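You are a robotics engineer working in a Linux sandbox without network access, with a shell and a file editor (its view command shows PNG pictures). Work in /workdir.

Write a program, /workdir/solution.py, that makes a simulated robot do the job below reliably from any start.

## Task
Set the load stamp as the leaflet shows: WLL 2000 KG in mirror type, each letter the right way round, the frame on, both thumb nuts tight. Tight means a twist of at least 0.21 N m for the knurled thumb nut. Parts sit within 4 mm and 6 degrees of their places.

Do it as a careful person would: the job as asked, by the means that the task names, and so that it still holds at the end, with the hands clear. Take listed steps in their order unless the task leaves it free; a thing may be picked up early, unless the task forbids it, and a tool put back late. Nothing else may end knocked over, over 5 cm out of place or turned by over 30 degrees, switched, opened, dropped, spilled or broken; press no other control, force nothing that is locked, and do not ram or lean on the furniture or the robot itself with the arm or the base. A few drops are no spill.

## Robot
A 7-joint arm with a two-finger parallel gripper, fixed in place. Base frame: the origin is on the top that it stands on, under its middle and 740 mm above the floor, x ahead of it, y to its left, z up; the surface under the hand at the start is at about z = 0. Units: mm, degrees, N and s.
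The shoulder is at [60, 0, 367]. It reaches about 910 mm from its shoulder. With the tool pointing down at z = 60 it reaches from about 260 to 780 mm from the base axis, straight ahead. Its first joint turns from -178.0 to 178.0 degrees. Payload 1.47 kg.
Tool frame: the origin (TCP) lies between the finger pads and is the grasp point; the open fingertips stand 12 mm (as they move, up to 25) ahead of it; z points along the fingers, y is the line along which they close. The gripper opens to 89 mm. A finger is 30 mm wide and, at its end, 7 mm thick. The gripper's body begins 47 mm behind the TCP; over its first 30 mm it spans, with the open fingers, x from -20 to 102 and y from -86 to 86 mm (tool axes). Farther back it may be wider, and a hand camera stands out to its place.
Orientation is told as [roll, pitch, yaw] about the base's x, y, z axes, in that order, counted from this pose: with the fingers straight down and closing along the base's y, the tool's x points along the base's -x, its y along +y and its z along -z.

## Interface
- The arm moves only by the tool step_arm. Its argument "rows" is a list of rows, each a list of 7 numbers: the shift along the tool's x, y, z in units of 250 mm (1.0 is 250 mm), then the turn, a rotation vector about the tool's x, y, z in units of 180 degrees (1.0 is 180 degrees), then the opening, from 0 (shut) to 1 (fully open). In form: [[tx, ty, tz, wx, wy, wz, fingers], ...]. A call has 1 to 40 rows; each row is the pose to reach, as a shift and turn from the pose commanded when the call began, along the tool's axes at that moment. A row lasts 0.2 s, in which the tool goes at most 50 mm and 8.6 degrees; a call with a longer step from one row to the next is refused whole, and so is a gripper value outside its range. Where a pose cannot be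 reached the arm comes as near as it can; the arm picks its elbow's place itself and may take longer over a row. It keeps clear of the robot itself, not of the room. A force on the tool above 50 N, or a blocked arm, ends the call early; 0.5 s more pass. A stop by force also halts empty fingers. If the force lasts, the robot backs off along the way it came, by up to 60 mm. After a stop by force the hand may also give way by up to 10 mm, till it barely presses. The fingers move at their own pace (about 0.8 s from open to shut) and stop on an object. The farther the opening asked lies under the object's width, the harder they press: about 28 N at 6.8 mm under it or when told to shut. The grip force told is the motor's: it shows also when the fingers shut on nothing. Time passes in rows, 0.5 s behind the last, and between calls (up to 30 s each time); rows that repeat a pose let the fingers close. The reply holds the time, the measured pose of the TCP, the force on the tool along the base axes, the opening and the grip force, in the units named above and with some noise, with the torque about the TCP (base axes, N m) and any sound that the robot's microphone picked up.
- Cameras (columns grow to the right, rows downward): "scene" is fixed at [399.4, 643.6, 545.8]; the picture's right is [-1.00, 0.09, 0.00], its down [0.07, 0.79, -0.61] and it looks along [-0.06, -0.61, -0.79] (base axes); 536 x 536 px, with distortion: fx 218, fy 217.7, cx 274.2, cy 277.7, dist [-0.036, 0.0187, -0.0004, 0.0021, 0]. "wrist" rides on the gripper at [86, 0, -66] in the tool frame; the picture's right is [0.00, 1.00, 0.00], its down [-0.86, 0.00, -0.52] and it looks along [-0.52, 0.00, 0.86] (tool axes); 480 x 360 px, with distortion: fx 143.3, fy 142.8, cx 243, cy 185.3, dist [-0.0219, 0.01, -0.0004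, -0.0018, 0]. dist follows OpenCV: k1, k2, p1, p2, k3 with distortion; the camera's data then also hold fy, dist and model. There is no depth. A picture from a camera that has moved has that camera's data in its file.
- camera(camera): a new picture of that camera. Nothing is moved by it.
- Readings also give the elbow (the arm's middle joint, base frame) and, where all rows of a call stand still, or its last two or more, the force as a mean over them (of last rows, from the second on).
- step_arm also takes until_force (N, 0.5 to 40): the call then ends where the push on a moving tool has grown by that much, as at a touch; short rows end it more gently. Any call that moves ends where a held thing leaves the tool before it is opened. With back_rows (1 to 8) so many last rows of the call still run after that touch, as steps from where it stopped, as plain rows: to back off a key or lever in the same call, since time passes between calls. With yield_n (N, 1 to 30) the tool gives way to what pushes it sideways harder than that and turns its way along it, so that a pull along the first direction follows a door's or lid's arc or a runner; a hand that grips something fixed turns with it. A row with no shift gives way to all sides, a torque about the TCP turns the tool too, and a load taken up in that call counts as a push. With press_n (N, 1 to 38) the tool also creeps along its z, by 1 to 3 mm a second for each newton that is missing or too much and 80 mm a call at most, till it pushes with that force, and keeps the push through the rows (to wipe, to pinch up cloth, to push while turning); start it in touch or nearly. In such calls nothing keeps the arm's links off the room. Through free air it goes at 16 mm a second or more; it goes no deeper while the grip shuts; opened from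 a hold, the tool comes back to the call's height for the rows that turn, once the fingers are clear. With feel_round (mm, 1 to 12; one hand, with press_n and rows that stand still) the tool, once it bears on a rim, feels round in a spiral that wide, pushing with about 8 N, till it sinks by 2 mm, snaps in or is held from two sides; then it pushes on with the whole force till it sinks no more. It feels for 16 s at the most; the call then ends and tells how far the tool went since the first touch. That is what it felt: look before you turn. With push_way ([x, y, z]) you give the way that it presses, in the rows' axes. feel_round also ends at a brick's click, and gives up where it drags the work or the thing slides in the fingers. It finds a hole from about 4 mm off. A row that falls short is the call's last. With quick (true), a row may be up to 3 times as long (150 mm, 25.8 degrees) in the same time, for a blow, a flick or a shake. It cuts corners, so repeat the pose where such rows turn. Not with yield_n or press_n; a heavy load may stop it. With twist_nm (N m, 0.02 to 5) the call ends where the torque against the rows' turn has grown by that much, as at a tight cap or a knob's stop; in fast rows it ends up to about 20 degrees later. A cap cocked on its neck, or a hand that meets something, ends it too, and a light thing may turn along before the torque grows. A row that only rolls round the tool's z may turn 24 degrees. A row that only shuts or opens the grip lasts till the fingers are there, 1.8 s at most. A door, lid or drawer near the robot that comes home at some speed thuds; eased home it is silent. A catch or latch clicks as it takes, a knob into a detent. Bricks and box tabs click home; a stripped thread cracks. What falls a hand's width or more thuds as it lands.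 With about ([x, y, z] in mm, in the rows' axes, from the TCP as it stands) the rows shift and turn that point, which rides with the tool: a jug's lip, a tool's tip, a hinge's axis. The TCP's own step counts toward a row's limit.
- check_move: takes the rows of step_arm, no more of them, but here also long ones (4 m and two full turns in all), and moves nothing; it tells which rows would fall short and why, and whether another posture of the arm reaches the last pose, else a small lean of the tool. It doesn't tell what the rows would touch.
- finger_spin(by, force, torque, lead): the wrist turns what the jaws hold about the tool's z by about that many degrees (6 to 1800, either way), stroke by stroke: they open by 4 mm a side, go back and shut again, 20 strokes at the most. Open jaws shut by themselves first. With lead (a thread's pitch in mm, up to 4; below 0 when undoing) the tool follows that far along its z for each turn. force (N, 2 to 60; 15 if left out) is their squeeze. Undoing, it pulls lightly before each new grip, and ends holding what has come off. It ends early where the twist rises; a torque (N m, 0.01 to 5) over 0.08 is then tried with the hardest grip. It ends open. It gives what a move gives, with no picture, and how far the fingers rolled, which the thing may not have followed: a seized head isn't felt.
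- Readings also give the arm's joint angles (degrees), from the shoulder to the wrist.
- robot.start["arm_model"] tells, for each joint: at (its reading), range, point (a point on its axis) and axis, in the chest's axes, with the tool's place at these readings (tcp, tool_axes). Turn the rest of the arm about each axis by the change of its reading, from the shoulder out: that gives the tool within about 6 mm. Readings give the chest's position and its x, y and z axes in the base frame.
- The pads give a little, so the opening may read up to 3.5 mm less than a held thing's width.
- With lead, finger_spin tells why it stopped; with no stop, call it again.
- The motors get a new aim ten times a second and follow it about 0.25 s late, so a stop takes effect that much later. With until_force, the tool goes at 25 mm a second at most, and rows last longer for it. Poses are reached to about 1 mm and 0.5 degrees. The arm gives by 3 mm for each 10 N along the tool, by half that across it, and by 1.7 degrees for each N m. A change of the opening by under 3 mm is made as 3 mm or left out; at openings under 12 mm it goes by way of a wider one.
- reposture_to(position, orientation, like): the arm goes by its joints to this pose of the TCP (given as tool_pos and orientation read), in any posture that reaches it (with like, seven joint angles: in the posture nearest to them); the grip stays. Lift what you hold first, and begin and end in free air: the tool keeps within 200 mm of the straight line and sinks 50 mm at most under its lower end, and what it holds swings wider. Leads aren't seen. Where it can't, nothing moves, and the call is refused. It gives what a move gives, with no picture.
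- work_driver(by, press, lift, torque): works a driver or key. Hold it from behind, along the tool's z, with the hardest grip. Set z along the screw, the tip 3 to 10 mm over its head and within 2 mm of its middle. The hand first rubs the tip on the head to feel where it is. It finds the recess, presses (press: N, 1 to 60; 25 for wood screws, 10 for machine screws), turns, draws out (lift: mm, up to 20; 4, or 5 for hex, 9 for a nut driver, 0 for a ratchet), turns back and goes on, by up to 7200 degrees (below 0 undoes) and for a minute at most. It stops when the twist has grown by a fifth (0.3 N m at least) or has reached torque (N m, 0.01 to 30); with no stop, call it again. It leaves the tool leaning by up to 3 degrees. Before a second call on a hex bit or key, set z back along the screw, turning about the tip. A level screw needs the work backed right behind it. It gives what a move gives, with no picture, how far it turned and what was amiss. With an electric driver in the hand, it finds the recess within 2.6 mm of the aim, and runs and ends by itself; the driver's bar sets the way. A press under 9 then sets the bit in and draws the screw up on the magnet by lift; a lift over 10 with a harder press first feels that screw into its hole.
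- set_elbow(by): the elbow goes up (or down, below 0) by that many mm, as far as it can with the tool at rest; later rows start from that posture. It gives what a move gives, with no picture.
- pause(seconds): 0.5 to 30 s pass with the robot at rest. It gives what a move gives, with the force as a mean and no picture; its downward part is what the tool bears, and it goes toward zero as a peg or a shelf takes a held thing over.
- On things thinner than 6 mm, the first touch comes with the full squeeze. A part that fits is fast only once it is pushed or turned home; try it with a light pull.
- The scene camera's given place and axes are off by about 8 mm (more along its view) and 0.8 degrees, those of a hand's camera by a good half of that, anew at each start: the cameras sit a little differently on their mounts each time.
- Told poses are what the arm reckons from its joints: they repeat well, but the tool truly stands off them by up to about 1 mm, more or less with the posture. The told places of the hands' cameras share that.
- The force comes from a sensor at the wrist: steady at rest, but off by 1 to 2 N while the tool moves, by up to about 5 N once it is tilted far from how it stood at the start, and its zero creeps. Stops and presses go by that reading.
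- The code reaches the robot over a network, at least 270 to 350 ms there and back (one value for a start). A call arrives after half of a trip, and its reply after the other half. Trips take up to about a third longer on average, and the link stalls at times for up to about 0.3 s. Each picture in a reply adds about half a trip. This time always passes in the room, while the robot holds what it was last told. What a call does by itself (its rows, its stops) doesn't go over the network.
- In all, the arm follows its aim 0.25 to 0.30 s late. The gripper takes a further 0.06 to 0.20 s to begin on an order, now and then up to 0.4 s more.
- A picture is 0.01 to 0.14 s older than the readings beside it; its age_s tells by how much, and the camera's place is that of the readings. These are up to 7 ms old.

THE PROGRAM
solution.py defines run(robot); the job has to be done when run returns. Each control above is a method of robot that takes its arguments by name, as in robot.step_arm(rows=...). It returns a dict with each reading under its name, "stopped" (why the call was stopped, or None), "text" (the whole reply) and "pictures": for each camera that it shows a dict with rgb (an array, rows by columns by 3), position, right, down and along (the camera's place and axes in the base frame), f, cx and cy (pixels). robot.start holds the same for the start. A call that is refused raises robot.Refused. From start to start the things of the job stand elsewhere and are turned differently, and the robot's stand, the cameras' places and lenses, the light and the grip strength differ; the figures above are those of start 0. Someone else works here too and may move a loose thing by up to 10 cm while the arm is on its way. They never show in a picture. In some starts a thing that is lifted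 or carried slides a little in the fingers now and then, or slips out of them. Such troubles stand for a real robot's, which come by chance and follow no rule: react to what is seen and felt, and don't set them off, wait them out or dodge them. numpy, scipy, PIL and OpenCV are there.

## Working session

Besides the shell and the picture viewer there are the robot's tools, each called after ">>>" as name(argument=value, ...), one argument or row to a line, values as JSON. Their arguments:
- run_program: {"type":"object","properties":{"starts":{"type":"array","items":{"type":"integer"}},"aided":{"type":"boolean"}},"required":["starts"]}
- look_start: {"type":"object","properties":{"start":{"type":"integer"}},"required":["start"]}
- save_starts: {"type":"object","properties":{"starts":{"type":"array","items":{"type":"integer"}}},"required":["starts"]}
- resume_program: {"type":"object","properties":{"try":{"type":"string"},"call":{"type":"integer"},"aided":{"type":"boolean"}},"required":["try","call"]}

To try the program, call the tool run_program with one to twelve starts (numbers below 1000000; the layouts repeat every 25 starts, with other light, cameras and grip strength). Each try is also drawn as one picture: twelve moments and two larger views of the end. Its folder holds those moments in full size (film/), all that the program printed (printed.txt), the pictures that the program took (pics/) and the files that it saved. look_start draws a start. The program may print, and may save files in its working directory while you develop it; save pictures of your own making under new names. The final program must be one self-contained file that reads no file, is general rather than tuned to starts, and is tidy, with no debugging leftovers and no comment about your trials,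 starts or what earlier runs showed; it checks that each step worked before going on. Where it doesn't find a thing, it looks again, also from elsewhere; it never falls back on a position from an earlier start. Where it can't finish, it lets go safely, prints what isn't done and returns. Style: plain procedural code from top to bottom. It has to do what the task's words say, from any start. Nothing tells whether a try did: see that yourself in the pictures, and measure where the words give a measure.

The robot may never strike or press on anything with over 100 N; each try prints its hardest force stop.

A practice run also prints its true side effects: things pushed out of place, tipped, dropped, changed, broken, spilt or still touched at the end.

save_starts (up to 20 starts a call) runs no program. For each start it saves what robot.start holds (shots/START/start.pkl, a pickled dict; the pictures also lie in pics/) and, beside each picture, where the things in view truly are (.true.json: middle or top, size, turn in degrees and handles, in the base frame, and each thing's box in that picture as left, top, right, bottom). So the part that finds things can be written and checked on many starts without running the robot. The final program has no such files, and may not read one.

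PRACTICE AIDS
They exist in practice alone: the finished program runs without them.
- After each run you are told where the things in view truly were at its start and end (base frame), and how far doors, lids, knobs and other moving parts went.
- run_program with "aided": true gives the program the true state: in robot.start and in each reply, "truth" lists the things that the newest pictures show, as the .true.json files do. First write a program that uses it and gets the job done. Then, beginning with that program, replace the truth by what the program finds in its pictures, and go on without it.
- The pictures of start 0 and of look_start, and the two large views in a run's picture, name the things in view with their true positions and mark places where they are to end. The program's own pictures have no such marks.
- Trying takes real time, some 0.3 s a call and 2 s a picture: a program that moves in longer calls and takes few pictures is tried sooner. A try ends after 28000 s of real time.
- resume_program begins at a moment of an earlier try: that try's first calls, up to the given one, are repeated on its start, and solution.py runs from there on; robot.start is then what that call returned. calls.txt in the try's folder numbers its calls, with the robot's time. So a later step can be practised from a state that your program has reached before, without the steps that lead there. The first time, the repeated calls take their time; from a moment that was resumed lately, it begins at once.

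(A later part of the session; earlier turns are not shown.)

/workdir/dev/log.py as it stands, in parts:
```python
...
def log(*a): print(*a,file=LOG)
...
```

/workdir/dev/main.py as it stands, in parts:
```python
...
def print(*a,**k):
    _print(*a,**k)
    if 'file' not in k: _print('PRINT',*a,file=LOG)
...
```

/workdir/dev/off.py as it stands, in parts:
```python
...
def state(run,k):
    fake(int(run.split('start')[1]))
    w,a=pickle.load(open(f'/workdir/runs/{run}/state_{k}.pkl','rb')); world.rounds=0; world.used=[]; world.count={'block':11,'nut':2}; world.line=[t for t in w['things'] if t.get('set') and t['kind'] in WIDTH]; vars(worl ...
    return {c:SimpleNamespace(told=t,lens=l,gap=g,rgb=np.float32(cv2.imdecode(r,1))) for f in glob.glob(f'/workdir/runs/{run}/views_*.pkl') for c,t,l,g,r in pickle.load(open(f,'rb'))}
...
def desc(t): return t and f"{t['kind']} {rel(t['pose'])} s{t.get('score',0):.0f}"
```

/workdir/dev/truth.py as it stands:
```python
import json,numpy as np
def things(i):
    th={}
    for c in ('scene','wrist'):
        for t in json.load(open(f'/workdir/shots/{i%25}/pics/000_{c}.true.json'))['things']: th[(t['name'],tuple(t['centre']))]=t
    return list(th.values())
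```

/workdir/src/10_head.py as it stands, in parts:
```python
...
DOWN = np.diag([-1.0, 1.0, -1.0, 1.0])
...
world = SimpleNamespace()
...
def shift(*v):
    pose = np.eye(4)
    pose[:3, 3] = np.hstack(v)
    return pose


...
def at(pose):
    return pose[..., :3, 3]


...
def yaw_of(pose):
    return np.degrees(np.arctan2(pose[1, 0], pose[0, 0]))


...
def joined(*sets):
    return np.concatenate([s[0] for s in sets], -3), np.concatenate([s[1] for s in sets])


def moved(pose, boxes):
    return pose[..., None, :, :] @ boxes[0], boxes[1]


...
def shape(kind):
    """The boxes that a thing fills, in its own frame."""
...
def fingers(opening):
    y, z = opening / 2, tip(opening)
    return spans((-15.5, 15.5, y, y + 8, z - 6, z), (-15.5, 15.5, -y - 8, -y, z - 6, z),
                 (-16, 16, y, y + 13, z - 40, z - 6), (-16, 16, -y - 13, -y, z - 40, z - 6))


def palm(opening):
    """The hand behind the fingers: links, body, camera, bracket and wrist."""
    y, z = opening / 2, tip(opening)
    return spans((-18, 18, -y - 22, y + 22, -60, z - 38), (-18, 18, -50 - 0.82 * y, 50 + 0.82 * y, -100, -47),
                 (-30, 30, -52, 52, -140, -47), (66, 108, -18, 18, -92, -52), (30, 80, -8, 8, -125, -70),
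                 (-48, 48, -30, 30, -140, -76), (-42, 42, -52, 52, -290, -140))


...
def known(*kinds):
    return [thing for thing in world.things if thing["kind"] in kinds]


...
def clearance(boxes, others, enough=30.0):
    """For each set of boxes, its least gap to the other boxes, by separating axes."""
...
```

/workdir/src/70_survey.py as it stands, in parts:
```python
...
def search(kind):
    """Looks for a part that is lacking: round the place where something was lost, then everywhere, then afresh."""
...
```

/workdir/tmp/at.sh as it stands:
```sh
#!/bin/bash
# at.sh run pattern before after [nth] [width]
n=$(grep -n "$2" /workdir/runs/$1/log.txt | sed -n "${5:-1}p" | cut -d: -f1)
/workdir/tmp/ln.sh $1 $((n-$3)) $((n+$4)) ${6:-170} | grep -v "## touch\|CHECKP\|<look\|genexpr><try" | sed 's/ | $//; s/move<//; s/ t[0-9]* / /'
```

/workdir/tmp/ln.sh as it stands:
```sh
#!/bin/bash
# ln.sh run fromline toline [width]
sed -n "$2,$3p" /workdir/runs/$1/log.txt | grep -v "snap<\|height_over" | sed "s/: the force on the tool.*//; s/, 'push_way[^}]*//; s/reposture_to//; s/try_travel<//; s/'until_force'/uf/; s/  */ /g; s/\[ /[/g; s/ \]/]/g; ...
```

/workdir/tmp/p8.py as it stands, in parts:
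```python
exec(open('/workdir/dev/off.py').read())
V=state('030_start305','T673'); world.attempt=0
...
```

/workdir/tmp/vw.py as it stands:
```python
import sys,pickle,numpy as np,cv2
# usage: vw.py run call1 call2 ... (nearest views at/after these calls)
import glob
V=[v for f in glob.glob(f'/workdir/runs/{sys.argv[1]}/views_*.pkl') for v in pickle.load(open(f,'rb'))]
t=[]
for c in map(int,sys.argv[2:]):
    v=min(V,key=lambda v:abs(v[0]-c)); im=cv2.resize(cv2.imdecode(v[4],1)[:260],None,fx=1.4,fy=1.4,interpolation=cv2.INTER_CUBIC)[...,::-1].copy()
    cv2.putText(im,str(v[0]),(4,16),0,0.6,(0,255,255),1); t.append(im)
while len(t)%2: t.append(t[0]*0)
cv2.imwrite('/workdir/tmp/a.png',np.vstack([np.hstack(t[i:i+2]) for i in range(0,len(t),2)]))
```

View /workdir/runs/030_start305/film.png

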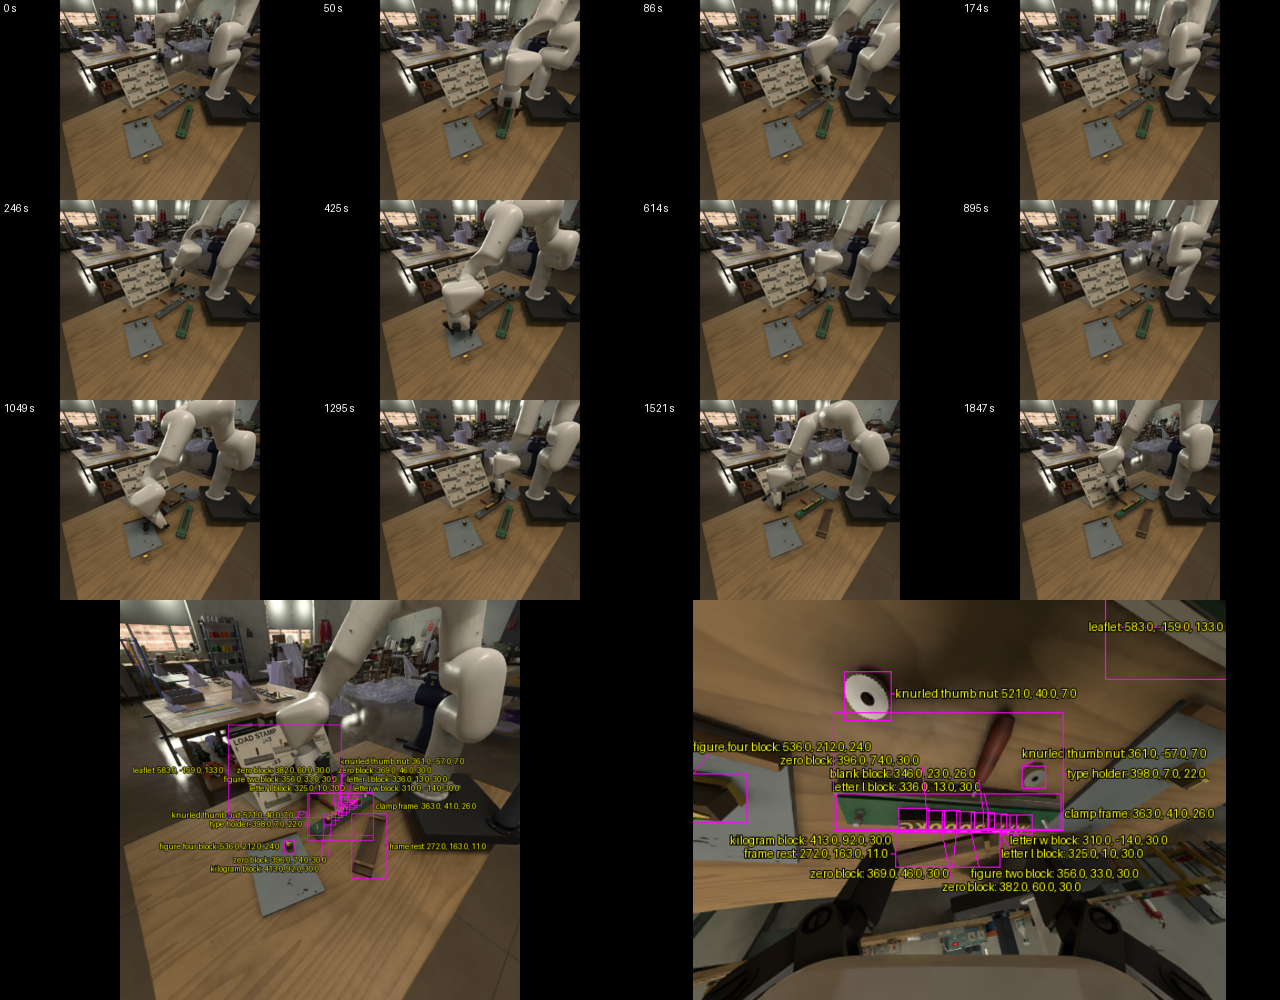

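```bash
cd /workdir && tmp/at.sh 030_start305 "did not close" 12 0 1 170;  tmp/at.sh 030_start307 "did not close" 10 0 1 170; tmp/at.sh 030_start313 "sit square" 12 0 1 170
```

```text
 ## agreement nut [63 63] [0 0]
 ## is_there nut uvz[-38.8 154.3 0] yaw-146 lean0 s75 True 0.0s
780 pick_up<take_part 2 {uf: 8} uvz [-39.1 154.9 58] rpy [0 0.1 -25.8] F [-1.3 0.8 -0.5] T [-0.09 -0.2 -0.01] op 42.9
781 touch<g 6 {uf: 6} uvz [-38.6 154.5 27.6] rpy [0 0.1 -25.8] F [-1.4 1.1 -0.4] T [-0.15 -0.22 0] op 42.9
782 grip<pick_up 3 uvz [-38.6 154.4 27.7] rpy [0 0.1 -25.8] F [-1.2 1 -0.4] T [-0.12 -0.18 0] op 0.0
783 grip<pick_up 3 uvz [-38.6 154.4 27.7] rpy [0 0.1 -25.8] F [-1.2 1 -0.4] T [-0.15 -0.19 0] op 43.3
784 pick_up<take_part 3 uvz [-38 154.4 102.5] rpy [-0.1 0.1 -25.9] F [-1.3 0.7 -0.6] T [-0.11 -0.19 0] op 43.3
PRINT Trouble in tightening the first nut: the fingers did not close on the nut.
 ## agreement nut [77 77] [0 0]
 ## is_there nut uvz[-51 72.7 0] yaw-137 lean0 s75 True 0.0s
642 pick_up<take_part 2 {uf: 8} uvz [-49.4 71.5 57.8] rpy [0 -0.1 23] F [-0.2 -0.1 0.1] T [0.04 -0.07 0.01] op 43.2
643 touch<g 7 {uf: 6} uvz [-51.3 73.2 27.6] rpy [-0.3 0.2 23] F [-0.3 -0.1 0] T [0.02 -0.08 0] op 43.2
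644 grip<pick_up 3 uvz [-51.3 73.4 27.6] rpy [-0.2 0.2 23] F [-0.2 -0.2 -0.1] T [0 -0.08 0.01] op 0.0
645 grip<pick_up 3 uvz [-51.3 73.4 27.6] rpy [-0.2 0.2 23] F [-0.2 -0.1 -0.1] T [0.03 -0.06 0] op 42.9
646 pick_up<take_part 3 uvz [-50.5 74 102.1] rpy [-0.3 0.2 23] F [-0.1 -0.2 -0.3] T [0.04 -0.06 0.01] op 42.9
PRINT Trouble in tightening the first nut: the fingers did not close on the nut.
 ## fit_edges 197 1v frame uvz[58.1 -199 21] yaw-177 lean0 s0 0.0s
 ## is_there frame uvz[58.1 -199 21] yaw-177 lean0 s0 True 0.0s
595 pick_up<take_frame 2 {uf: 8} uvz [57.8 -199.3 68.4] rpy [-0.1 0.2 2.5] F [-0 0.1 -0.1] T [-0 0.01 0.02] op 60.8
596 touch<g 6 {uf: 6} uvz [57.9 -199.3 38.6] rpy [-0.1 0.2 2.5] F [0.1 0 0.1] T [0.02 0.02 0.02] op 60.8
597 grip<pick_up 3 uvz [57.8 -199.3 38.8] rpy [-0.1 0.2 2.4] F [0.3 0.1 0.3] T [0.04 -0.16 0] op 46.1
598 pick_up<take_frame 9 uvz [-20.3 -155.2 99.6] rpy [-0.1 0.2 2.5] F [0.2 0.2 -1.5] T [-0.03 0.03 0] op 46.1
 TRUE frame [0.5 1.1 86] yaw 0 tilt 0 [83.0, 89.0] {}
 HELD frame uvz[-0.1 -0.1 83.2] yaw-180 lean0 s0
 ## fit_edges 14 1v frame uvz[1.4 -0.1 86] yaw-180 lean0 s0 0.1s
PRINT Trouble in putting the frame on: the frame does not sit square in the fingers.
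```

```bash
cd /workdir && for r in runs/029* runs/030*; do echo -n "${r: -3}:"; grep -A1 "HELD frame" $r/log.txt | grep fit_edges | awk '{printf " %s",$3}'; echo -n "; "; done; echo; grep -B2 "HELD frame" runs/030_start313/log.txt | grep snap; grep -B2 "HELD frame" runs/030_start312/log.txt | grep snap; cat tmp/forces.py; python3 - <<'EOF'
import re,numpy as np
last=None
for l in open('/workdir/runs/030_start305/log.txt'):
    m=re.search(r'uvz \[([^\]]*)\] rpy \[([^\]]*)\] F \[([^\]]*)\] T \[([^\]]*)\]',l)
    if not m: continue
    p,a,F,T=[np.array(x.split(),float) for x in m.groups()]
    if last is not None and p[1]>60 and np.linalg.norm(F-last)>1.8: print(re.sub(' +',' ',l)[:170])
    last=F
EOF
```

```text
201: 35 48; 202: 42 51; 203: 55 47; 204: 43 64; 205: 55 54; 206: 33 37; 207:; 220: 41 49; 221: 58 50; 222: 50 49; 223: 44 57; 224: 50 54; 305: 34 42; 307: 59 53; 308: 38 58; 309: 58 57; 310: 52 55; 311: 48 30; 312: 31 55; 313: 14 29 31; 314:; 315: 41 38; 316: 73 76; 317: 35 59; 
600 snap<snap<measure_frame_in_hand camera {'camera': 'wrist'}
636 snap<snap<measure_frame_in_hand camera {'camera': 'wrist'}
638 snap<snap<measure_frame_in_hand camera {'camera': 'wrist'}
461 snap<snap<measure_frame_in_hand camera {'camera': 'wrist'}
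463 snap<snap<measure_frame_in_hand camera {'camera': 'wrist'}
import sys,re,glob,numpy as np
for f in sorted(glob.glob(f'/workdir/runs/{sys.argv[1]}*/log.txt')):
    for l in open(f):
        m=re.match(r'(\d+) t\d+ (\S+) .*?F \[(.*?)\] T \[(.*?)\]',l)
        if m:
            F=np.array(m[3].split(),float); T=np.array(m[4].split(),float)
            if (np.linalg.norm(F)>float(sys.argv[2]) or np.linalg.norm(T)>0.45) and 'press_n' not in l: print(f.split('/')[3],m[1],m[2],F,T)
```

```bash
cd /workdir && python3 tmp/vw.py 030_start313 600 636; cat > tmp/p9.py <<'EOF'
exec(open('/workdir/dev/off.py').read())
import re
V=state('030_start305','T673')
L=known('leaflet')[0]; print(desc(L),at(L['pose']),yaw_of(L['pose'])); LB=moved(L['pose'],shape('leaflet')); R=[]
for l in open('/workdir/runs/030_start305/log.txt'):
    m=re.search(r'uvz \[([^\]]*)\] rpy \[([^\]]*)\] F \[([^\]]*)\] T \[([^\]]*)\] op ([\d.]+)',l)
    if not m: continue
    p,a,F,T,o=[np.array(x.split(),float) for x in m.groups()]
    P=shift(p); P[:3,:3]=Rotation.from_euler('xyz',a,degrees=True).as_matrix(); P=world.holder['pose']@P@DOWN
    R.append((clearance(moved(P,joined(fingers(o[0]),palm(o[0]))),LB,100)[0],re.sub(' +',' ',l)[:150]))
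for r in sorted(R)[:6]: print(round(r[0]),r[1])
EOF
python3 tmp/p9.py
```

```text
leaflet uvz[ -5.2 295.3   0. ] yaw-1 lean0 s0 [ 577.6  -162.02    0.  ] -135.0
1 760 t1682 move<touch<g 14 {'until_force': 3} uvz [-39. 154.7 27. ] rpy [ -0.3 0. -35.2] F [-1.2 0.9 -0.8] T [-0.12 -0.21 0. ] op 27.7 | stopped in row
1 761 t1684 move<grip<release 3 uvz [-39. 154.7 27. ] rpy [ -0.3 0. -35.2] F [-1.2 0.8 -0.6] T [-0.09 -0.2 0. ] op 39.5 | 

2 815 t1777 move<touch<g 14 {'until_force': 3} uvz [-179.6 128. 31.2] rpy [ -0.1 0. -65.7] F [-1.5 0.7 -0.3] T [-0.1 -0.24 0.01] op 27.0 | stopped in ro
2 816 t1779 move<grip<release 3 uvz [-179.6 128. 31.1] rpy [ -0.1 0. -65.7] F [-1.7 0.9 -0.6] T [-0.12 -0.22 0. ] op 39.1 | 

3 370 t825 move<touch<g 6 {'until_force': 6} uvz [-279.2 211.7 36.2] rpy [ 0.2 0. -61.8] F [-2.2 -0.6 -0.6] T [ 0.06 -0.26 -0.01] op 30.8 | 

6 280 t642 move<touch<g 6 {'until_force': 6} uvz [ -3.3 163.8 36.1] rpy [ -0.1 -0.1 133.4] F [-0.8 0.1 -0.7] T [-0. -0.11 0. ] op 36.9 | 
```

View /workdir/tmp/a.png

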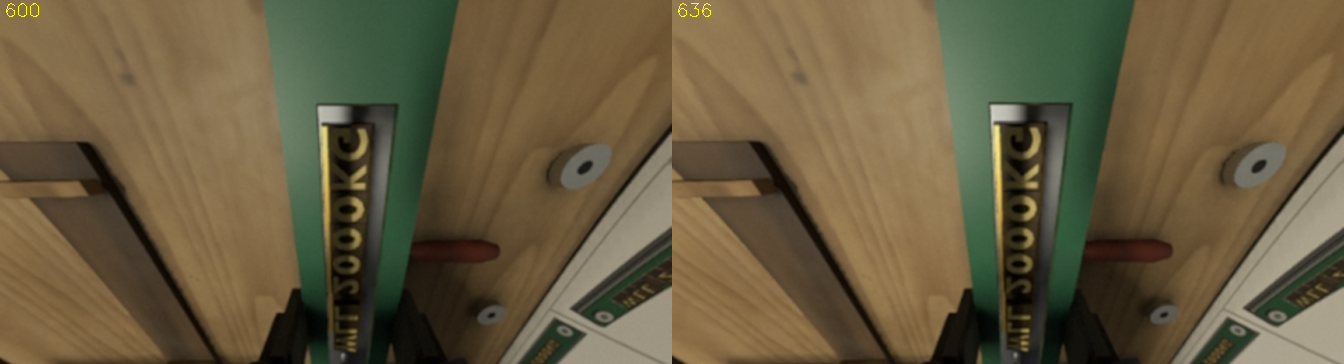

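```bash
cd /workdir && wc -l src/*.py dev/*.py
```

```text
   225 src/10_head.py
   226 src/20_arm.py
    82 src/30_look.py
    62 src/40_large.py
   135 src/45_edges.py
   193 src/50_small.py
   218 src/60_plan.py
   151 src/70_survey.py
   172 src/75_hands.py
   394 src/80_job.py
    23 dev/aid.py
    61 dev/base.py
    19 dev/cam.py
    28 dev/chaos.py
    49 dev/collect.py
    65 dev/dims1.py
    37 dev/e1.py
    72 dev/e2.py
     8 dev/e3.py
    14 dev/e4.py
    50 dev/log.py
    62 dev/main.py
    54 dev/off.py
     3 dev/t1.py
     6 dev/truth.py
  2409 total
```

```bash
cd /workdir && cat src/10_head.py src/20_arm.py
```

```text
"""Sets the load stamp: WLL 2000 KG in mirror type, the frame on, both thumb nuts tight.

Units are mm, degrees and N. A pose is a 4 x 4 matrix in the base frame. A thing is a dict with its
kind and its pose. The holder's x runs along its pocket towards the W and its y along its handle.
A block's x runs along the line, its y towards the letter's head and its z from foot to face.
A nut's z runs from its hub to its knurled head. Blocks and nuts together are called parts.
"""
import functools
import itertools
from types import SimpleNamespace

import cv2
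import numpy as np
from scipy.ndimage import gaussian_filter1d
from scipy.optimize import least_squares
from scipy.spatial.transform import Rotation

X, Y, Z = np.eye(3)

# The line, in the order in which the leaflet sets it, and the sizes of the parts.
LINE = ["W", "L", "L", "blank", "2", "0", "0", "0", "KG"]
WIDTH = {"W": 26, "L": 16, "blank": 12, "2": 18, "0": 19, "KG": 32, "4": 20, "T": 22}
FLANGE, FLANGE_TOP, BODY, BODY_TOP, FACE, BLANK_TOP = 30, 7, 22, 28.5, 30.5, 22
HOLDER_TOP, POCKET_FLOOR, POCKET_END, STUD_AT, STUD_TOP, STUD_WIDTH = 22.3, 15, 89, 129, 44, 8
FRAME_WIDTH, FRAME_THICK, RAIL, FRAME_SEAT, REST_TOP = 46, 5, 11.15, 23, 21
NUT_WIDTH, NUT_HEIGHT, HUB_WIDTH, HUB_HEIGHT, NUT_PITCH, THREAD_TOP, NUT_SEAT = 28, 13, 16, 4, 1.25, 35.3, 28
TIGHT = 0.21  # N m
BOARD_TOP = 9
GAP = 16  # how far short of its place a block is let into the pocket
KINDS = {"block": tuple(WIDTH), "nut": ("nut",)}
SYMMETRIC = ("0", "blank", "nut", "frame")
LARGE = ("board", "holder", "rest", "frame")

# The hand: its opening, and how far the fingertips stand ahead of the TCP at each opening.
WIDE, FINGER_WIDTH = 88.8, 30
TIP_AHEAD = ([0, 12, 22, 30, 46, 55, 70, WIDE], [25.0, 25.4, 25.2, 25.0, 23.6, 22.1, 18.5, 12.5])
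DOWN = np.diag([-1.0, 1.0, -1.0, 1.0])

arm = SimpleNamespace()
world = SimpleNamespace()


class Trouble(Exception):
    """A step did not work out."""


# ---------------------------------------------------------------- geometry

def shift(*v):
    pose = np.eye(4)
    pose[:3, 3] = np.hstack(v)
    return pose


def turn(axis, degrees):
    pose = np.eye(4)
    pose[:3, :3] = Rotation.from_rotvec(np.asarray(axis, float) * degrees, degrees=True).as_matrix()
    return pose


def flat(x, y, yaw, z=0.0):
    return shift(x, y, z) @ turn(Z, yaw)


def inv(pose):
    return np.linalg.inv(pose)


def at(pose):
    return pose[..., :3, 3]


def apply(pose, points):
    return np.asarray(points, float) @ np.swapaxes(pose[..., :3, :3], -1, -2) + pose[..., None, :3, 3]


def rotvec(pose):
    return Rotation.from_matrix(pose[..., :3, :3]).as_rotvec(degrees=True)


def yaw_of(pose):
    return np.degrees(np.arctan2(pose[1, 0], pose[0, 0]))


def lean_of(pose, up=Z):
    """Angle between the pose's z and the given direction."""
    return np.degrees(np.arccos(np.clip(pose[..., :3, 2] @ up, -1, 1)))


def length(v):
    return np.linalg.norm(v, axis=-1)


def unit(v):
    return v / np.maximum(length(v)[..., None], 1e-9)


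def tip(opening):
    return np.interp(opening, *TIP_AHEAD)


# ---------------------------------------------------------------- what takes up room

def spans(*limits):
    """Boxes from rows of (x0, x1, y0, y1, z0, z1): their poses and half sizes."""
    limits = np.array(limits, float).reshape(-1, 3, 2)
    return np.array([shift(middle) for middle in limits.mean(2)]), np.ptp(limits, axis=2) / 2


def joined(*sets):
    return np.concatenate([s[0] for s in sets], -3), np.concatenate([s[1] for s in sets])


def moved(pose, boxes):
    return pose[..., None, :, :] @ boxes[0], boxes[1]


def heights(boxes):
    """The lowest and the highest z of each box."""
    half = (abs(boxes[0][:, 2, :3]) * boxes[1]).sum(1)
    return at(boxes[0])[:, 2] - half, at(boxes[0])[:, 2] + half


def octagon(width, low, high):
    """Boxes that nearly fill an upright cylinder."""
    strip = spans((-0.462 * width, 0.462 * width, -0.191 * width, 0.191 * width, low, high))
    return joined(*[moved(turn(Z, angle), strip) for angle in (0, 45, 90, 135)])


def top_of(kind):
    return {"blank": BLANK_TOP, "nut": NUT_HEIGHT, "frame": FRAME_THICK}.get(kind, FACE)


@functools.lru_cache(None)
def shape(kind):
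    """The boxes that a thing fills, in its own frame."""
    if kind in WIDTH:
        w = WIDTH[kind] / 2
        return spans((-w, w, -BODY / 2, BODY / 2, FLANGE_TOP, top_of(kind)),
                     (-w, w, -FLANGE / 2, FLANGE / 2, 0, FLANGE_TOP))
    if kind == "nut":
        return octagon(NUT_WIDTH + 2, 0, NUT_HEIGHT)
    if kind == "leaflet":
        sheet = moved(shift(0, -96, 0) @ turn(X, -25), spans((-212, 212, -3, 3, 0, 297)))
        return joined(sheet, spans((-212, 212, -30, 98, 0, 130), (-212, 212, 0, 70, 130, 210)))
    return spans(*{
        "holder": [(-150, 150, -28, 28, 0, HOLDER_TOP), (-5, 5, 28, 56, 8, 19), (-13, 13, 54, 128, 0, 28),
                   (-133, -125, -4, 4, 0, STUD_TOP), (125, 133, -4, 4, 0, STUD_TOP)],
        "frame": [(-146, 146, -FRAME_WIDTH / 2, FRAME_WIDTH / 2, 0, FRAME_THICK)],
        "rest": [(-135, 135, -30, 30, 0, 7), (-116, -100, -30, 30, 0, REST_TOP), (100, 116, -30, 30, 0, REST_TOP)],
        "board": [(-85, 85, -120, 120, 0, BOARD_TOP), (-85, 85, 111, 120, 0, 21)],
        "table": [(-2000, 2000, -2000, 2000, -500, 0)],
        "stand": [(-139, 139, -122, 222, 70, 101), (-112, 112, -46, 46, 0, 70), (-46, 46, -112, 112, 0, 70),
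                  (-92, 92, -92, 92, 0, 70), (-160, -60, 115, 215, 100, 1200), (-5, 125, -65, 65, 100, 420)],
    }[kind])


def fingers(opening):
    y, z = opening / 2, tip(opening)
    return spans((-15.5, 15.5, y, y + 8, z - 6, z), (-15.5, 15.5, -y - 8, -y, z - 6, z),
                 (-16, 16, y, y + 13, z - 40, z - 6), (-16, 16, -y - 13, -y, z - 40, z - 6))


def palm(opening):
    """The hand behind the fingers: links, body, camera, bracket and wrist."""
    y, z = opening / 2, tip(opening)
    return spans((-18, 18, -y - 22, y + 22, -60, z - 38), (-18, 18, -50 - 0.82 * y, 50 + 0.82 * y, -100, -47),
                 (-30, 30, -52, 52, -140, -47), (66, 108, -18, 18, -92, -52), (30, 80, -8, 8, -125, -70),
                 (-48, 48, -30, 30, -140, -76), (-42, 42, -52, 52, -290, -140))


def sort_of(kind):
    return "block" if kind in WIDTH else kind


def known(*kinds):
    return [thing for thing in world.things if thing["kind"] in kinds]


def forget(thing):
    world.things = [other for other in world.things if other is not thing]
    world.line = [block for block in world.line if block is not thing]
    world.last_seen = at(thing["pose"])


def tall_boxes():
    return joined(shape("stand"), *[moved(leaflet["pose"], shape("leaflet")) for leaflet in known("leaflet")])


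def obstacles(without=(), floor=None):
    """The boxes of everything known. The table counts as high as anything on it that may be unseen."""
    things = [t for t in world.things if not any(t is other for other in without)]
    table = moved(shift(0, 0, world.unseen if floor is None else floor), shape("table"))
    return joined(table, shape("stand"), *[moved(t["pose"], shape(t["kind"])) for t in things])


def clearance(boxes, others, enough=30.0):
    """For each set of boxes, its least gap to the other boxes, by separating axes."""
    poses, halves = boxes[0].reshape(-1, len(boxes[1]), 4, 4), boxes[1]
    middles = np.einsum("bji,nabj->nabi", others[0][:, :3, :3], at(poses)[:, :, None] - at(others[0]))
    rough = length(np.maximum(abs(middles) - others[1], 0)) - length(halves)[:, None]
    n, a, b = np.nonzero(rough < enough)
    if not len(n):
        return np.full(len(poses), enough)
    own = np.swapaxes(others[0][b, :3, :3], 1, 2) @ poses[n, a, :3, :3]
    edges = np.swapaxes(own, 1, 2)
    crossed = np.cross(np.eye(3)[None, :, None], edges[:, None]).reshape(-1, 9, 3)
    axes = np.concatenate([np.broadcast_to(np.eye(3), edges.shape), edges, unit(crossed)], 1)
    gaps = (abs(axes @ middles[n, a, b, :, None]) - abs(axes) @ others[1][b, :, None]
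            - abs(axes @ own) @ halves[a, :, None])[..., 0]
    gaps[:, 6:][length(crossed) < 1e-4] = -np.inf
    least = np.full(len(poses), enough)
    np.minimum.at(least, n, gaps.max(1))
    return least


def hidden(points, eyes, boxes):
    """Whether the boxes stand between each point and the eye that looks at it."""
    back, half = inv(boxes[0]), boxes[1][:, None] - 0.1
    starts = apply(back, np.reshape(points, (-1, 3)))
    ways = apply(back, np.broadcast_to(eyes, np.shape(points)).reshape(-1, 3)) - starts + 1e-9
    one, other = (-half - starts) / ways, (half - starts) / ways
    enter, leave = np.minimum(one, other).max(2), np.maximum(one, other).min(2)
    return (np.maximum(enter, 0) < np.minimum(leave, 1)).any(0).reshape(np.shape(points)[:-1])

# ---------------------------------------------------------------- the arm's joints

def learn_arm(robot):
    start, model = robot.start, robot.start["arm_model"]
    chest = shift(start["chest position"])
    chest[:3, :3] = np.transpose(start["chest axes"])
    arm.robot, arm.held, arm.opening, arm.failed = robot, None, WIDE, []
    arm.zero, arm.limits = np.array(model["at"]), np.array(model["range"])
    arm.axes = unit(np.array(model["axis"]) @ chest[:3, :3].T)
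    arm.points = apply(chest, model["point"])
    arm.tool = chest @ shift(model["tcp"])
    arm.tool[:3, :3] = Rotation.from_matrix(chest[:3, :3] @ np.transpose(model["tool_axes"])).as_matrix()
    note(start, True)


def forward(joints):
    """For rows of joint angles: the tool's poses, the joints' axes and points on them."""
    angles = np.radians(joints - arm.zero)[..., None, None]
    rot, pos = np.tile(np.eye(3), (len(joints), 1, 1)), np.zeros((len(joints), 3))
    axes, points = [], []
    for j in range(7):
        cross = np.cross(np.eye(3), arm.axes[j])
        axes.append(rot @ arm.axes[j])
        points.append(rot @ arm.points[j] + pos)
        rot = rot @ (np.eye(3) + np.sin(angles[:, j]) * cross + (1 - np.cos(angles[:, j])) * (cross @ cross))
        pos = points[-1] - rot @ arm.points[j]
    poses = np.tile(np.eye(4), (len(joints), 1, 1))
    poses[:, :3, :3], poses[:, :3, 3] = rot, pos
    return poses @ arm.tool, np.stack(axes, 1), np.stack(points, 1)


def solve_joints(goals, joints, rounds=30, settle=0.0):
    """Works rows of joint angles towards the goals; also tells which rows got there."""
    low, high = arm.limits[:, 0] + 7, arm.limits[:, 1] - 7
    low[3], high[3] = 36, arm.limits[3, 1] - 2
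    joints = np.clip(joints, low, high)
    for k in range(rounds + 1):
        poses, axes, points = forward(joints)
        miss = np.hstack([(at(goals) - at(poses)) / 300, np.radians(rotvec(goals @ inv(poses)))])
        if k == rounds:
            return joints, length(miss) < 0.002
        jac = np.concatenate([np.cross(axes, at(poses)[:, None] - points) / 300, axes], 2)
        wish = -np.radians(joints) * [0, 0, 1, 0, 0.1, 0, 0.1] * (settle if k < rounds - 8 else 0)
        miss = miss * np.minimum(1, 0.5 / (length(miss)[:, None] + 1e-9)) - np.einsum("nj,njk->nk", wish, jac)
        jac = jac * np.where((joints <= low) | (joints >= high), 0.2, 1)[..., None]
        step = np.linalg.solve(np.swapaxes(jac, 1, 2) @ jac + 2e-4 * np.eye(6), miss[..., None])
        step = (jac @ step)[..., 0] + wish
        joints = np.clip(joints + np.degrees(np.clip(step, -0.5, 0.5)), low, high)


def limb(start, way, reach, radius):
    side = unit(np.cross(way, [0.02, 0.01, 1]))
    poses = np.tile(np.eye(4), (len(start), 1, 1, 1))
    poses[:, 0, :3] = np.stack([side, np.cross(way, side), way, start + way * reach / 2], 2)
    return poses, np.array([[radius, radius, reach / 2]])


def arm_room(joints, others):
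    """How far the wrist, forearm and elbow keep from the other boxes in each posture."""
    _, axes, points = forward(joints)
    forearm = limb(points[:, 4] + 42 * axes[:, 4], -axes[:, 4], 380, 50)
    elbow = limb(points[:, 3] - 90 * axes[:, 3], axes[:, 3], 180, 70)
    return clearance(joined(forearm, elbow), others)


def postures(goals, others):
    """The easiest clear posture for each tool pose, and its awkwardness (infinite if there is none)."""
    goals = np.array(goals).reshape(-1, 4, 4)
    if not len(goals):
        return np.zeros((0, 7)), np.zeros(0)
    wrists = at(goals) - 200 * goals[:, :3, 2] - arm.points[0]
    seeds = np.array([[0, 20, 0, 120, 0, 30, 0], [-40, 30, 50, 130, -60, 40, 0], [40, 30, -50, 130, 60, 40, 0],
                      [0, 20, 0, 140, 0, -40, 0], [0, 30, 0, 130, 100, 50, 0], [0, 30, 0, 130, -100, 50, 0]], float)
    joints = np.repeat(seeds[None], len(goals), 0)
    joints[..., 0] += np.degrees(np.arctan2(wrists[:, 1], wrists[:, 0]))[:, None]
    joints, goals = joints.reshape(-1, 7), np.repeat(goals, len(seeds), 0)
    rest = inv(forward(joints)[0]) @ goals
    joints[:, 6] = np.degrees(np.arctan2(rest[:, 1, 0] - rest[:, 0, 1], rest[:, 0, 0] + rest[:, 1, 1]))
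    joints, good = solve_joints(goals, joints, settle=0.2)
    cost = (joints / [1e3, 1e3, 50, 1e3, 90, 1e3, 250]) ** 2
    cost = cost.sum(1) + np.clip(2 - abs(joints[..., None] - arm.limits).min((1, 2)) / 10, 0, 2)
    cost += np.clip(3 - joints[:, 3] / 20, 0, 2) + sum(3 * (abs(joints - bad).max(1) < 25) for bad in arm.failed)
    good[good] = arm_room(joints[good], others) > 8
    cost = np.where(good, cost, np.inf).reshape(-1, len(seeds))
    return joints.reshape(-1, len(seeds), 7)[np.arange(len(cost)), cost.argmin(1)], cost.min(1)


# ---------------------------------------------------------------- moving

def note(reply, anew=False):
    """Takes in the readings of a reply, and keeps the pose that is commanded in step with them."""
    arm.reply = reply
    arm.joints = np.array(reply["joint angles"], float)
    arm.pose = shift(reply["tool_pos"])
    arm.pose[:3, :3] = Rotation.from_euler("xyz", reply["orientation"], degrees=True).as_matrix()
    arm.pose = arm.pose @ DOWN
    arm.force = np.array(reply.get("mean force", reply["wrist_force"]), float)
    if anew:
        arm.aim = arm.pose.copy()
    if arm.held:
        arm.held["pose"] = arm.pose @ inv(arm.hold)
    return reply


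def check_hold():
    if arm.held and abs(arm.reply["opening"] - arm.width) > 4:
        raise Trouble(f"the {arm.held['kind']} has slipped in the fingers")


def rows_to(poses, pace, spin=8.0):
    """Rows that lead through the poses in steps of at most pace mm and spin degrees."""
    rows, last = [], arm.aim
    for pose in poses:
        way, swing = at(pose) - at(last), rotvec(pose @ inv(last))
        count = int(max(1, np.ceil(length(way) / pace), np.ceil(length(swing) / spin)))
        for part in np.arange(1, count + 1) / count:
            step = turn(swing, part) @ last
            step[:3, 3] = at(last) + part * way
            step = inv(arm.aim) @ step
            rows.append([*(at(step) / 250).tolist(), *(rotvec(step) / 180).tolist(), arm.opening / WIDE])
        last = pose
    return rows


def move(*poses, pace=30.0, spin=8.0, rest=0, **how):
    """Moves the tool in straight lines through the poses; tells whether a touch or twist, if asked for, ended it."""
    rows = rows_to(poses, pace, spin)
    if len(rows) + rest > 40:
        rows = rows_to(poses, pace * len(rows) / (39 - rest - len(poses)), 8.0)
    reply = arm.robot.step_arm(rows=rows + rows[-1:] * rest, **how)
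    arm.aim = poses[-1].copy()
    miss = length(at(arm.aim) - reply["tool_pos"])
    note(reply, bool(reply["stopped"]) or miss > 1.4)
    check_hold()
    if (reply["stopped"] and not how) or (miss > 6 and not reply["stopped"] and "press_n" not in how):
        raise Trouble(f"a move ended early ({reply['stopped']})")
    return bool(reply["stopped"])


def touch(goal, force, expected, pace=2.0):
    """Moves slowly towards a pose till something resists, and tries again if that is farther off than expected."""
    for _ in range(2):
        if not move(goal, pace=pace, until_force=force) or length(at(goal) - at(arm.pose)) < expected:
            break
    return length(at(goal) - at(arm.pose))


def grip(opening):
    arm.opening = float(np.clip(opening, 0, WIDE))
    move(arm.aim, rest=2)
    return arm.reply["opening"]


def load_boxes():
    """The hand and what it holds, in the tool's frame."""
    width = arm.reply["opening"]
    boxes = joined(fingers(width), palm(width))
    return joined(boxes, moved(inv(arm.hold), shape(arm.held["kind"]))) if arm.held else boxes


def way_is_clear(stations, others, margin):
    """Whether the joints can run straight through these postures with room to spare."""
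    joints = np.vstack([np.linspace(a, b, int(abs(b - a).max() / 2.5) + 2) for a, b in zip(stations, stations[1:])])
    poses = forward(joints)[0]
    room = np.minimum(clearance(moved(poses, load_boxes()), others), arm_room(joints, others))
    from_ends = np.minimum(abs(joints - joints[0]).max(1) / 2 + room[0], abs(joints - joints[-1]).max(1) / 2 + room[-1])
    return bool(room[-1] > 0 and (room >= np.minimum(margin, from_ends - 3)).all())


def hops(first, last):
    """Splits a run of the joints into pieces along which the tool keeps near a straight line."""
    path = at(forward(np.linspace(first, last, 9))[0])
    bulge = length(path - np.linspace(path[0], path[-1], 9)).max()
    if bulge < 130 and path[:, 2].min() > min(path[0, 2], path[-1, 2]) - 30 and abs(last - first).max() < 170:
        return [last]
    return hops(first, (first + last) / 2) + hops((first + last) / 2, last)


def way_to(joints):
    """The postures along the lowest clear way to the given one; None if there is no such way."""
    others = obstacles([arm.held])
    for margin, tuck, rise in itertools.product((22, 6), (0, 0.35, 0.7, 1), (0, 40, 100, 180, 280)):
        ends = np.array([arm.joints, joints])
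        if rise:
            ends = solve_joints(shift(0, 0, rise) @ forward(ends)[0], ends, 12)[0]
        tucked = ends + tuck * ([0, -15, 0, 115, 0, 80, 0] - ends) * [0, 1, 1, 1, 1, 1, 0]
        stations = [arm.joints, ends[0], tucked[0], tucked[1], ends[1], joints]
        stations = [a for a, b in zip(stations, stations[1:]) if abs(a - b).max() > 0.01] + [joints]
        if len(stations) == 1 or way_is_clear(stations, others, margin):
            return [stop for a, b in zip(stations, stations[1:]) for stop in hops(a, b)] or [joints]
    return None


def swing_to(pose, joints, halvings=3):
    """Takes the arm by its joints to a pose, in shorter hops if a long one is refused; tells whether it got there."""
    angles = Rotation.from_matrix((pose @ DOWN)[:3, :3]).as_euler("xyz", degrees=True)
    try:
        note(arm.robot.reposture_to(position=at(pose).tolist(), orientation=angles.tolist(), like=joints.tolist()), True)
    except arm.robot.Refused:
        half = (arm.joints + joints) / 2
        return halvings and swing_to(forward(half[None])[0][0], half, halvings - 1) and swing_to(pose, joints, halvings - 1)
    check_hold()
    if arm.reply["stopped"] or length(at(arm.pose) - at(pose)) > 8:
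        arm.failed.append(joints)
        raise Trouble(f"a move ended early ({arm.reply['stopped']})")
    return True


def try_travel(goal, joints):
    """Takes the tool through free air to a pose, in a posture like the given one; tells whether it got there."""
    (joints,), (reached,) = solve_joints(goal[None], joints[None], 15)
    stops = way_to(joints) if reached else None
    if stops and all(swing_to(goal if stop is stops[-1] else forward(stop[None])[0][0], stop) for stop in stops):
        return True
    arm.failed.append(joints)
    return False


def travel(goal, joints=None):
    """Takes the tool through free air to a pose, in a posture like the given one if possible."""
    for attempt in range(3):
        if attempt or joints is None:
            joints = postures(goal, obstacles([arm.held]))[0][0]
        if try_travel(goal, joints):
            return
    raise Trouble("no clear way leads to a pose")
```

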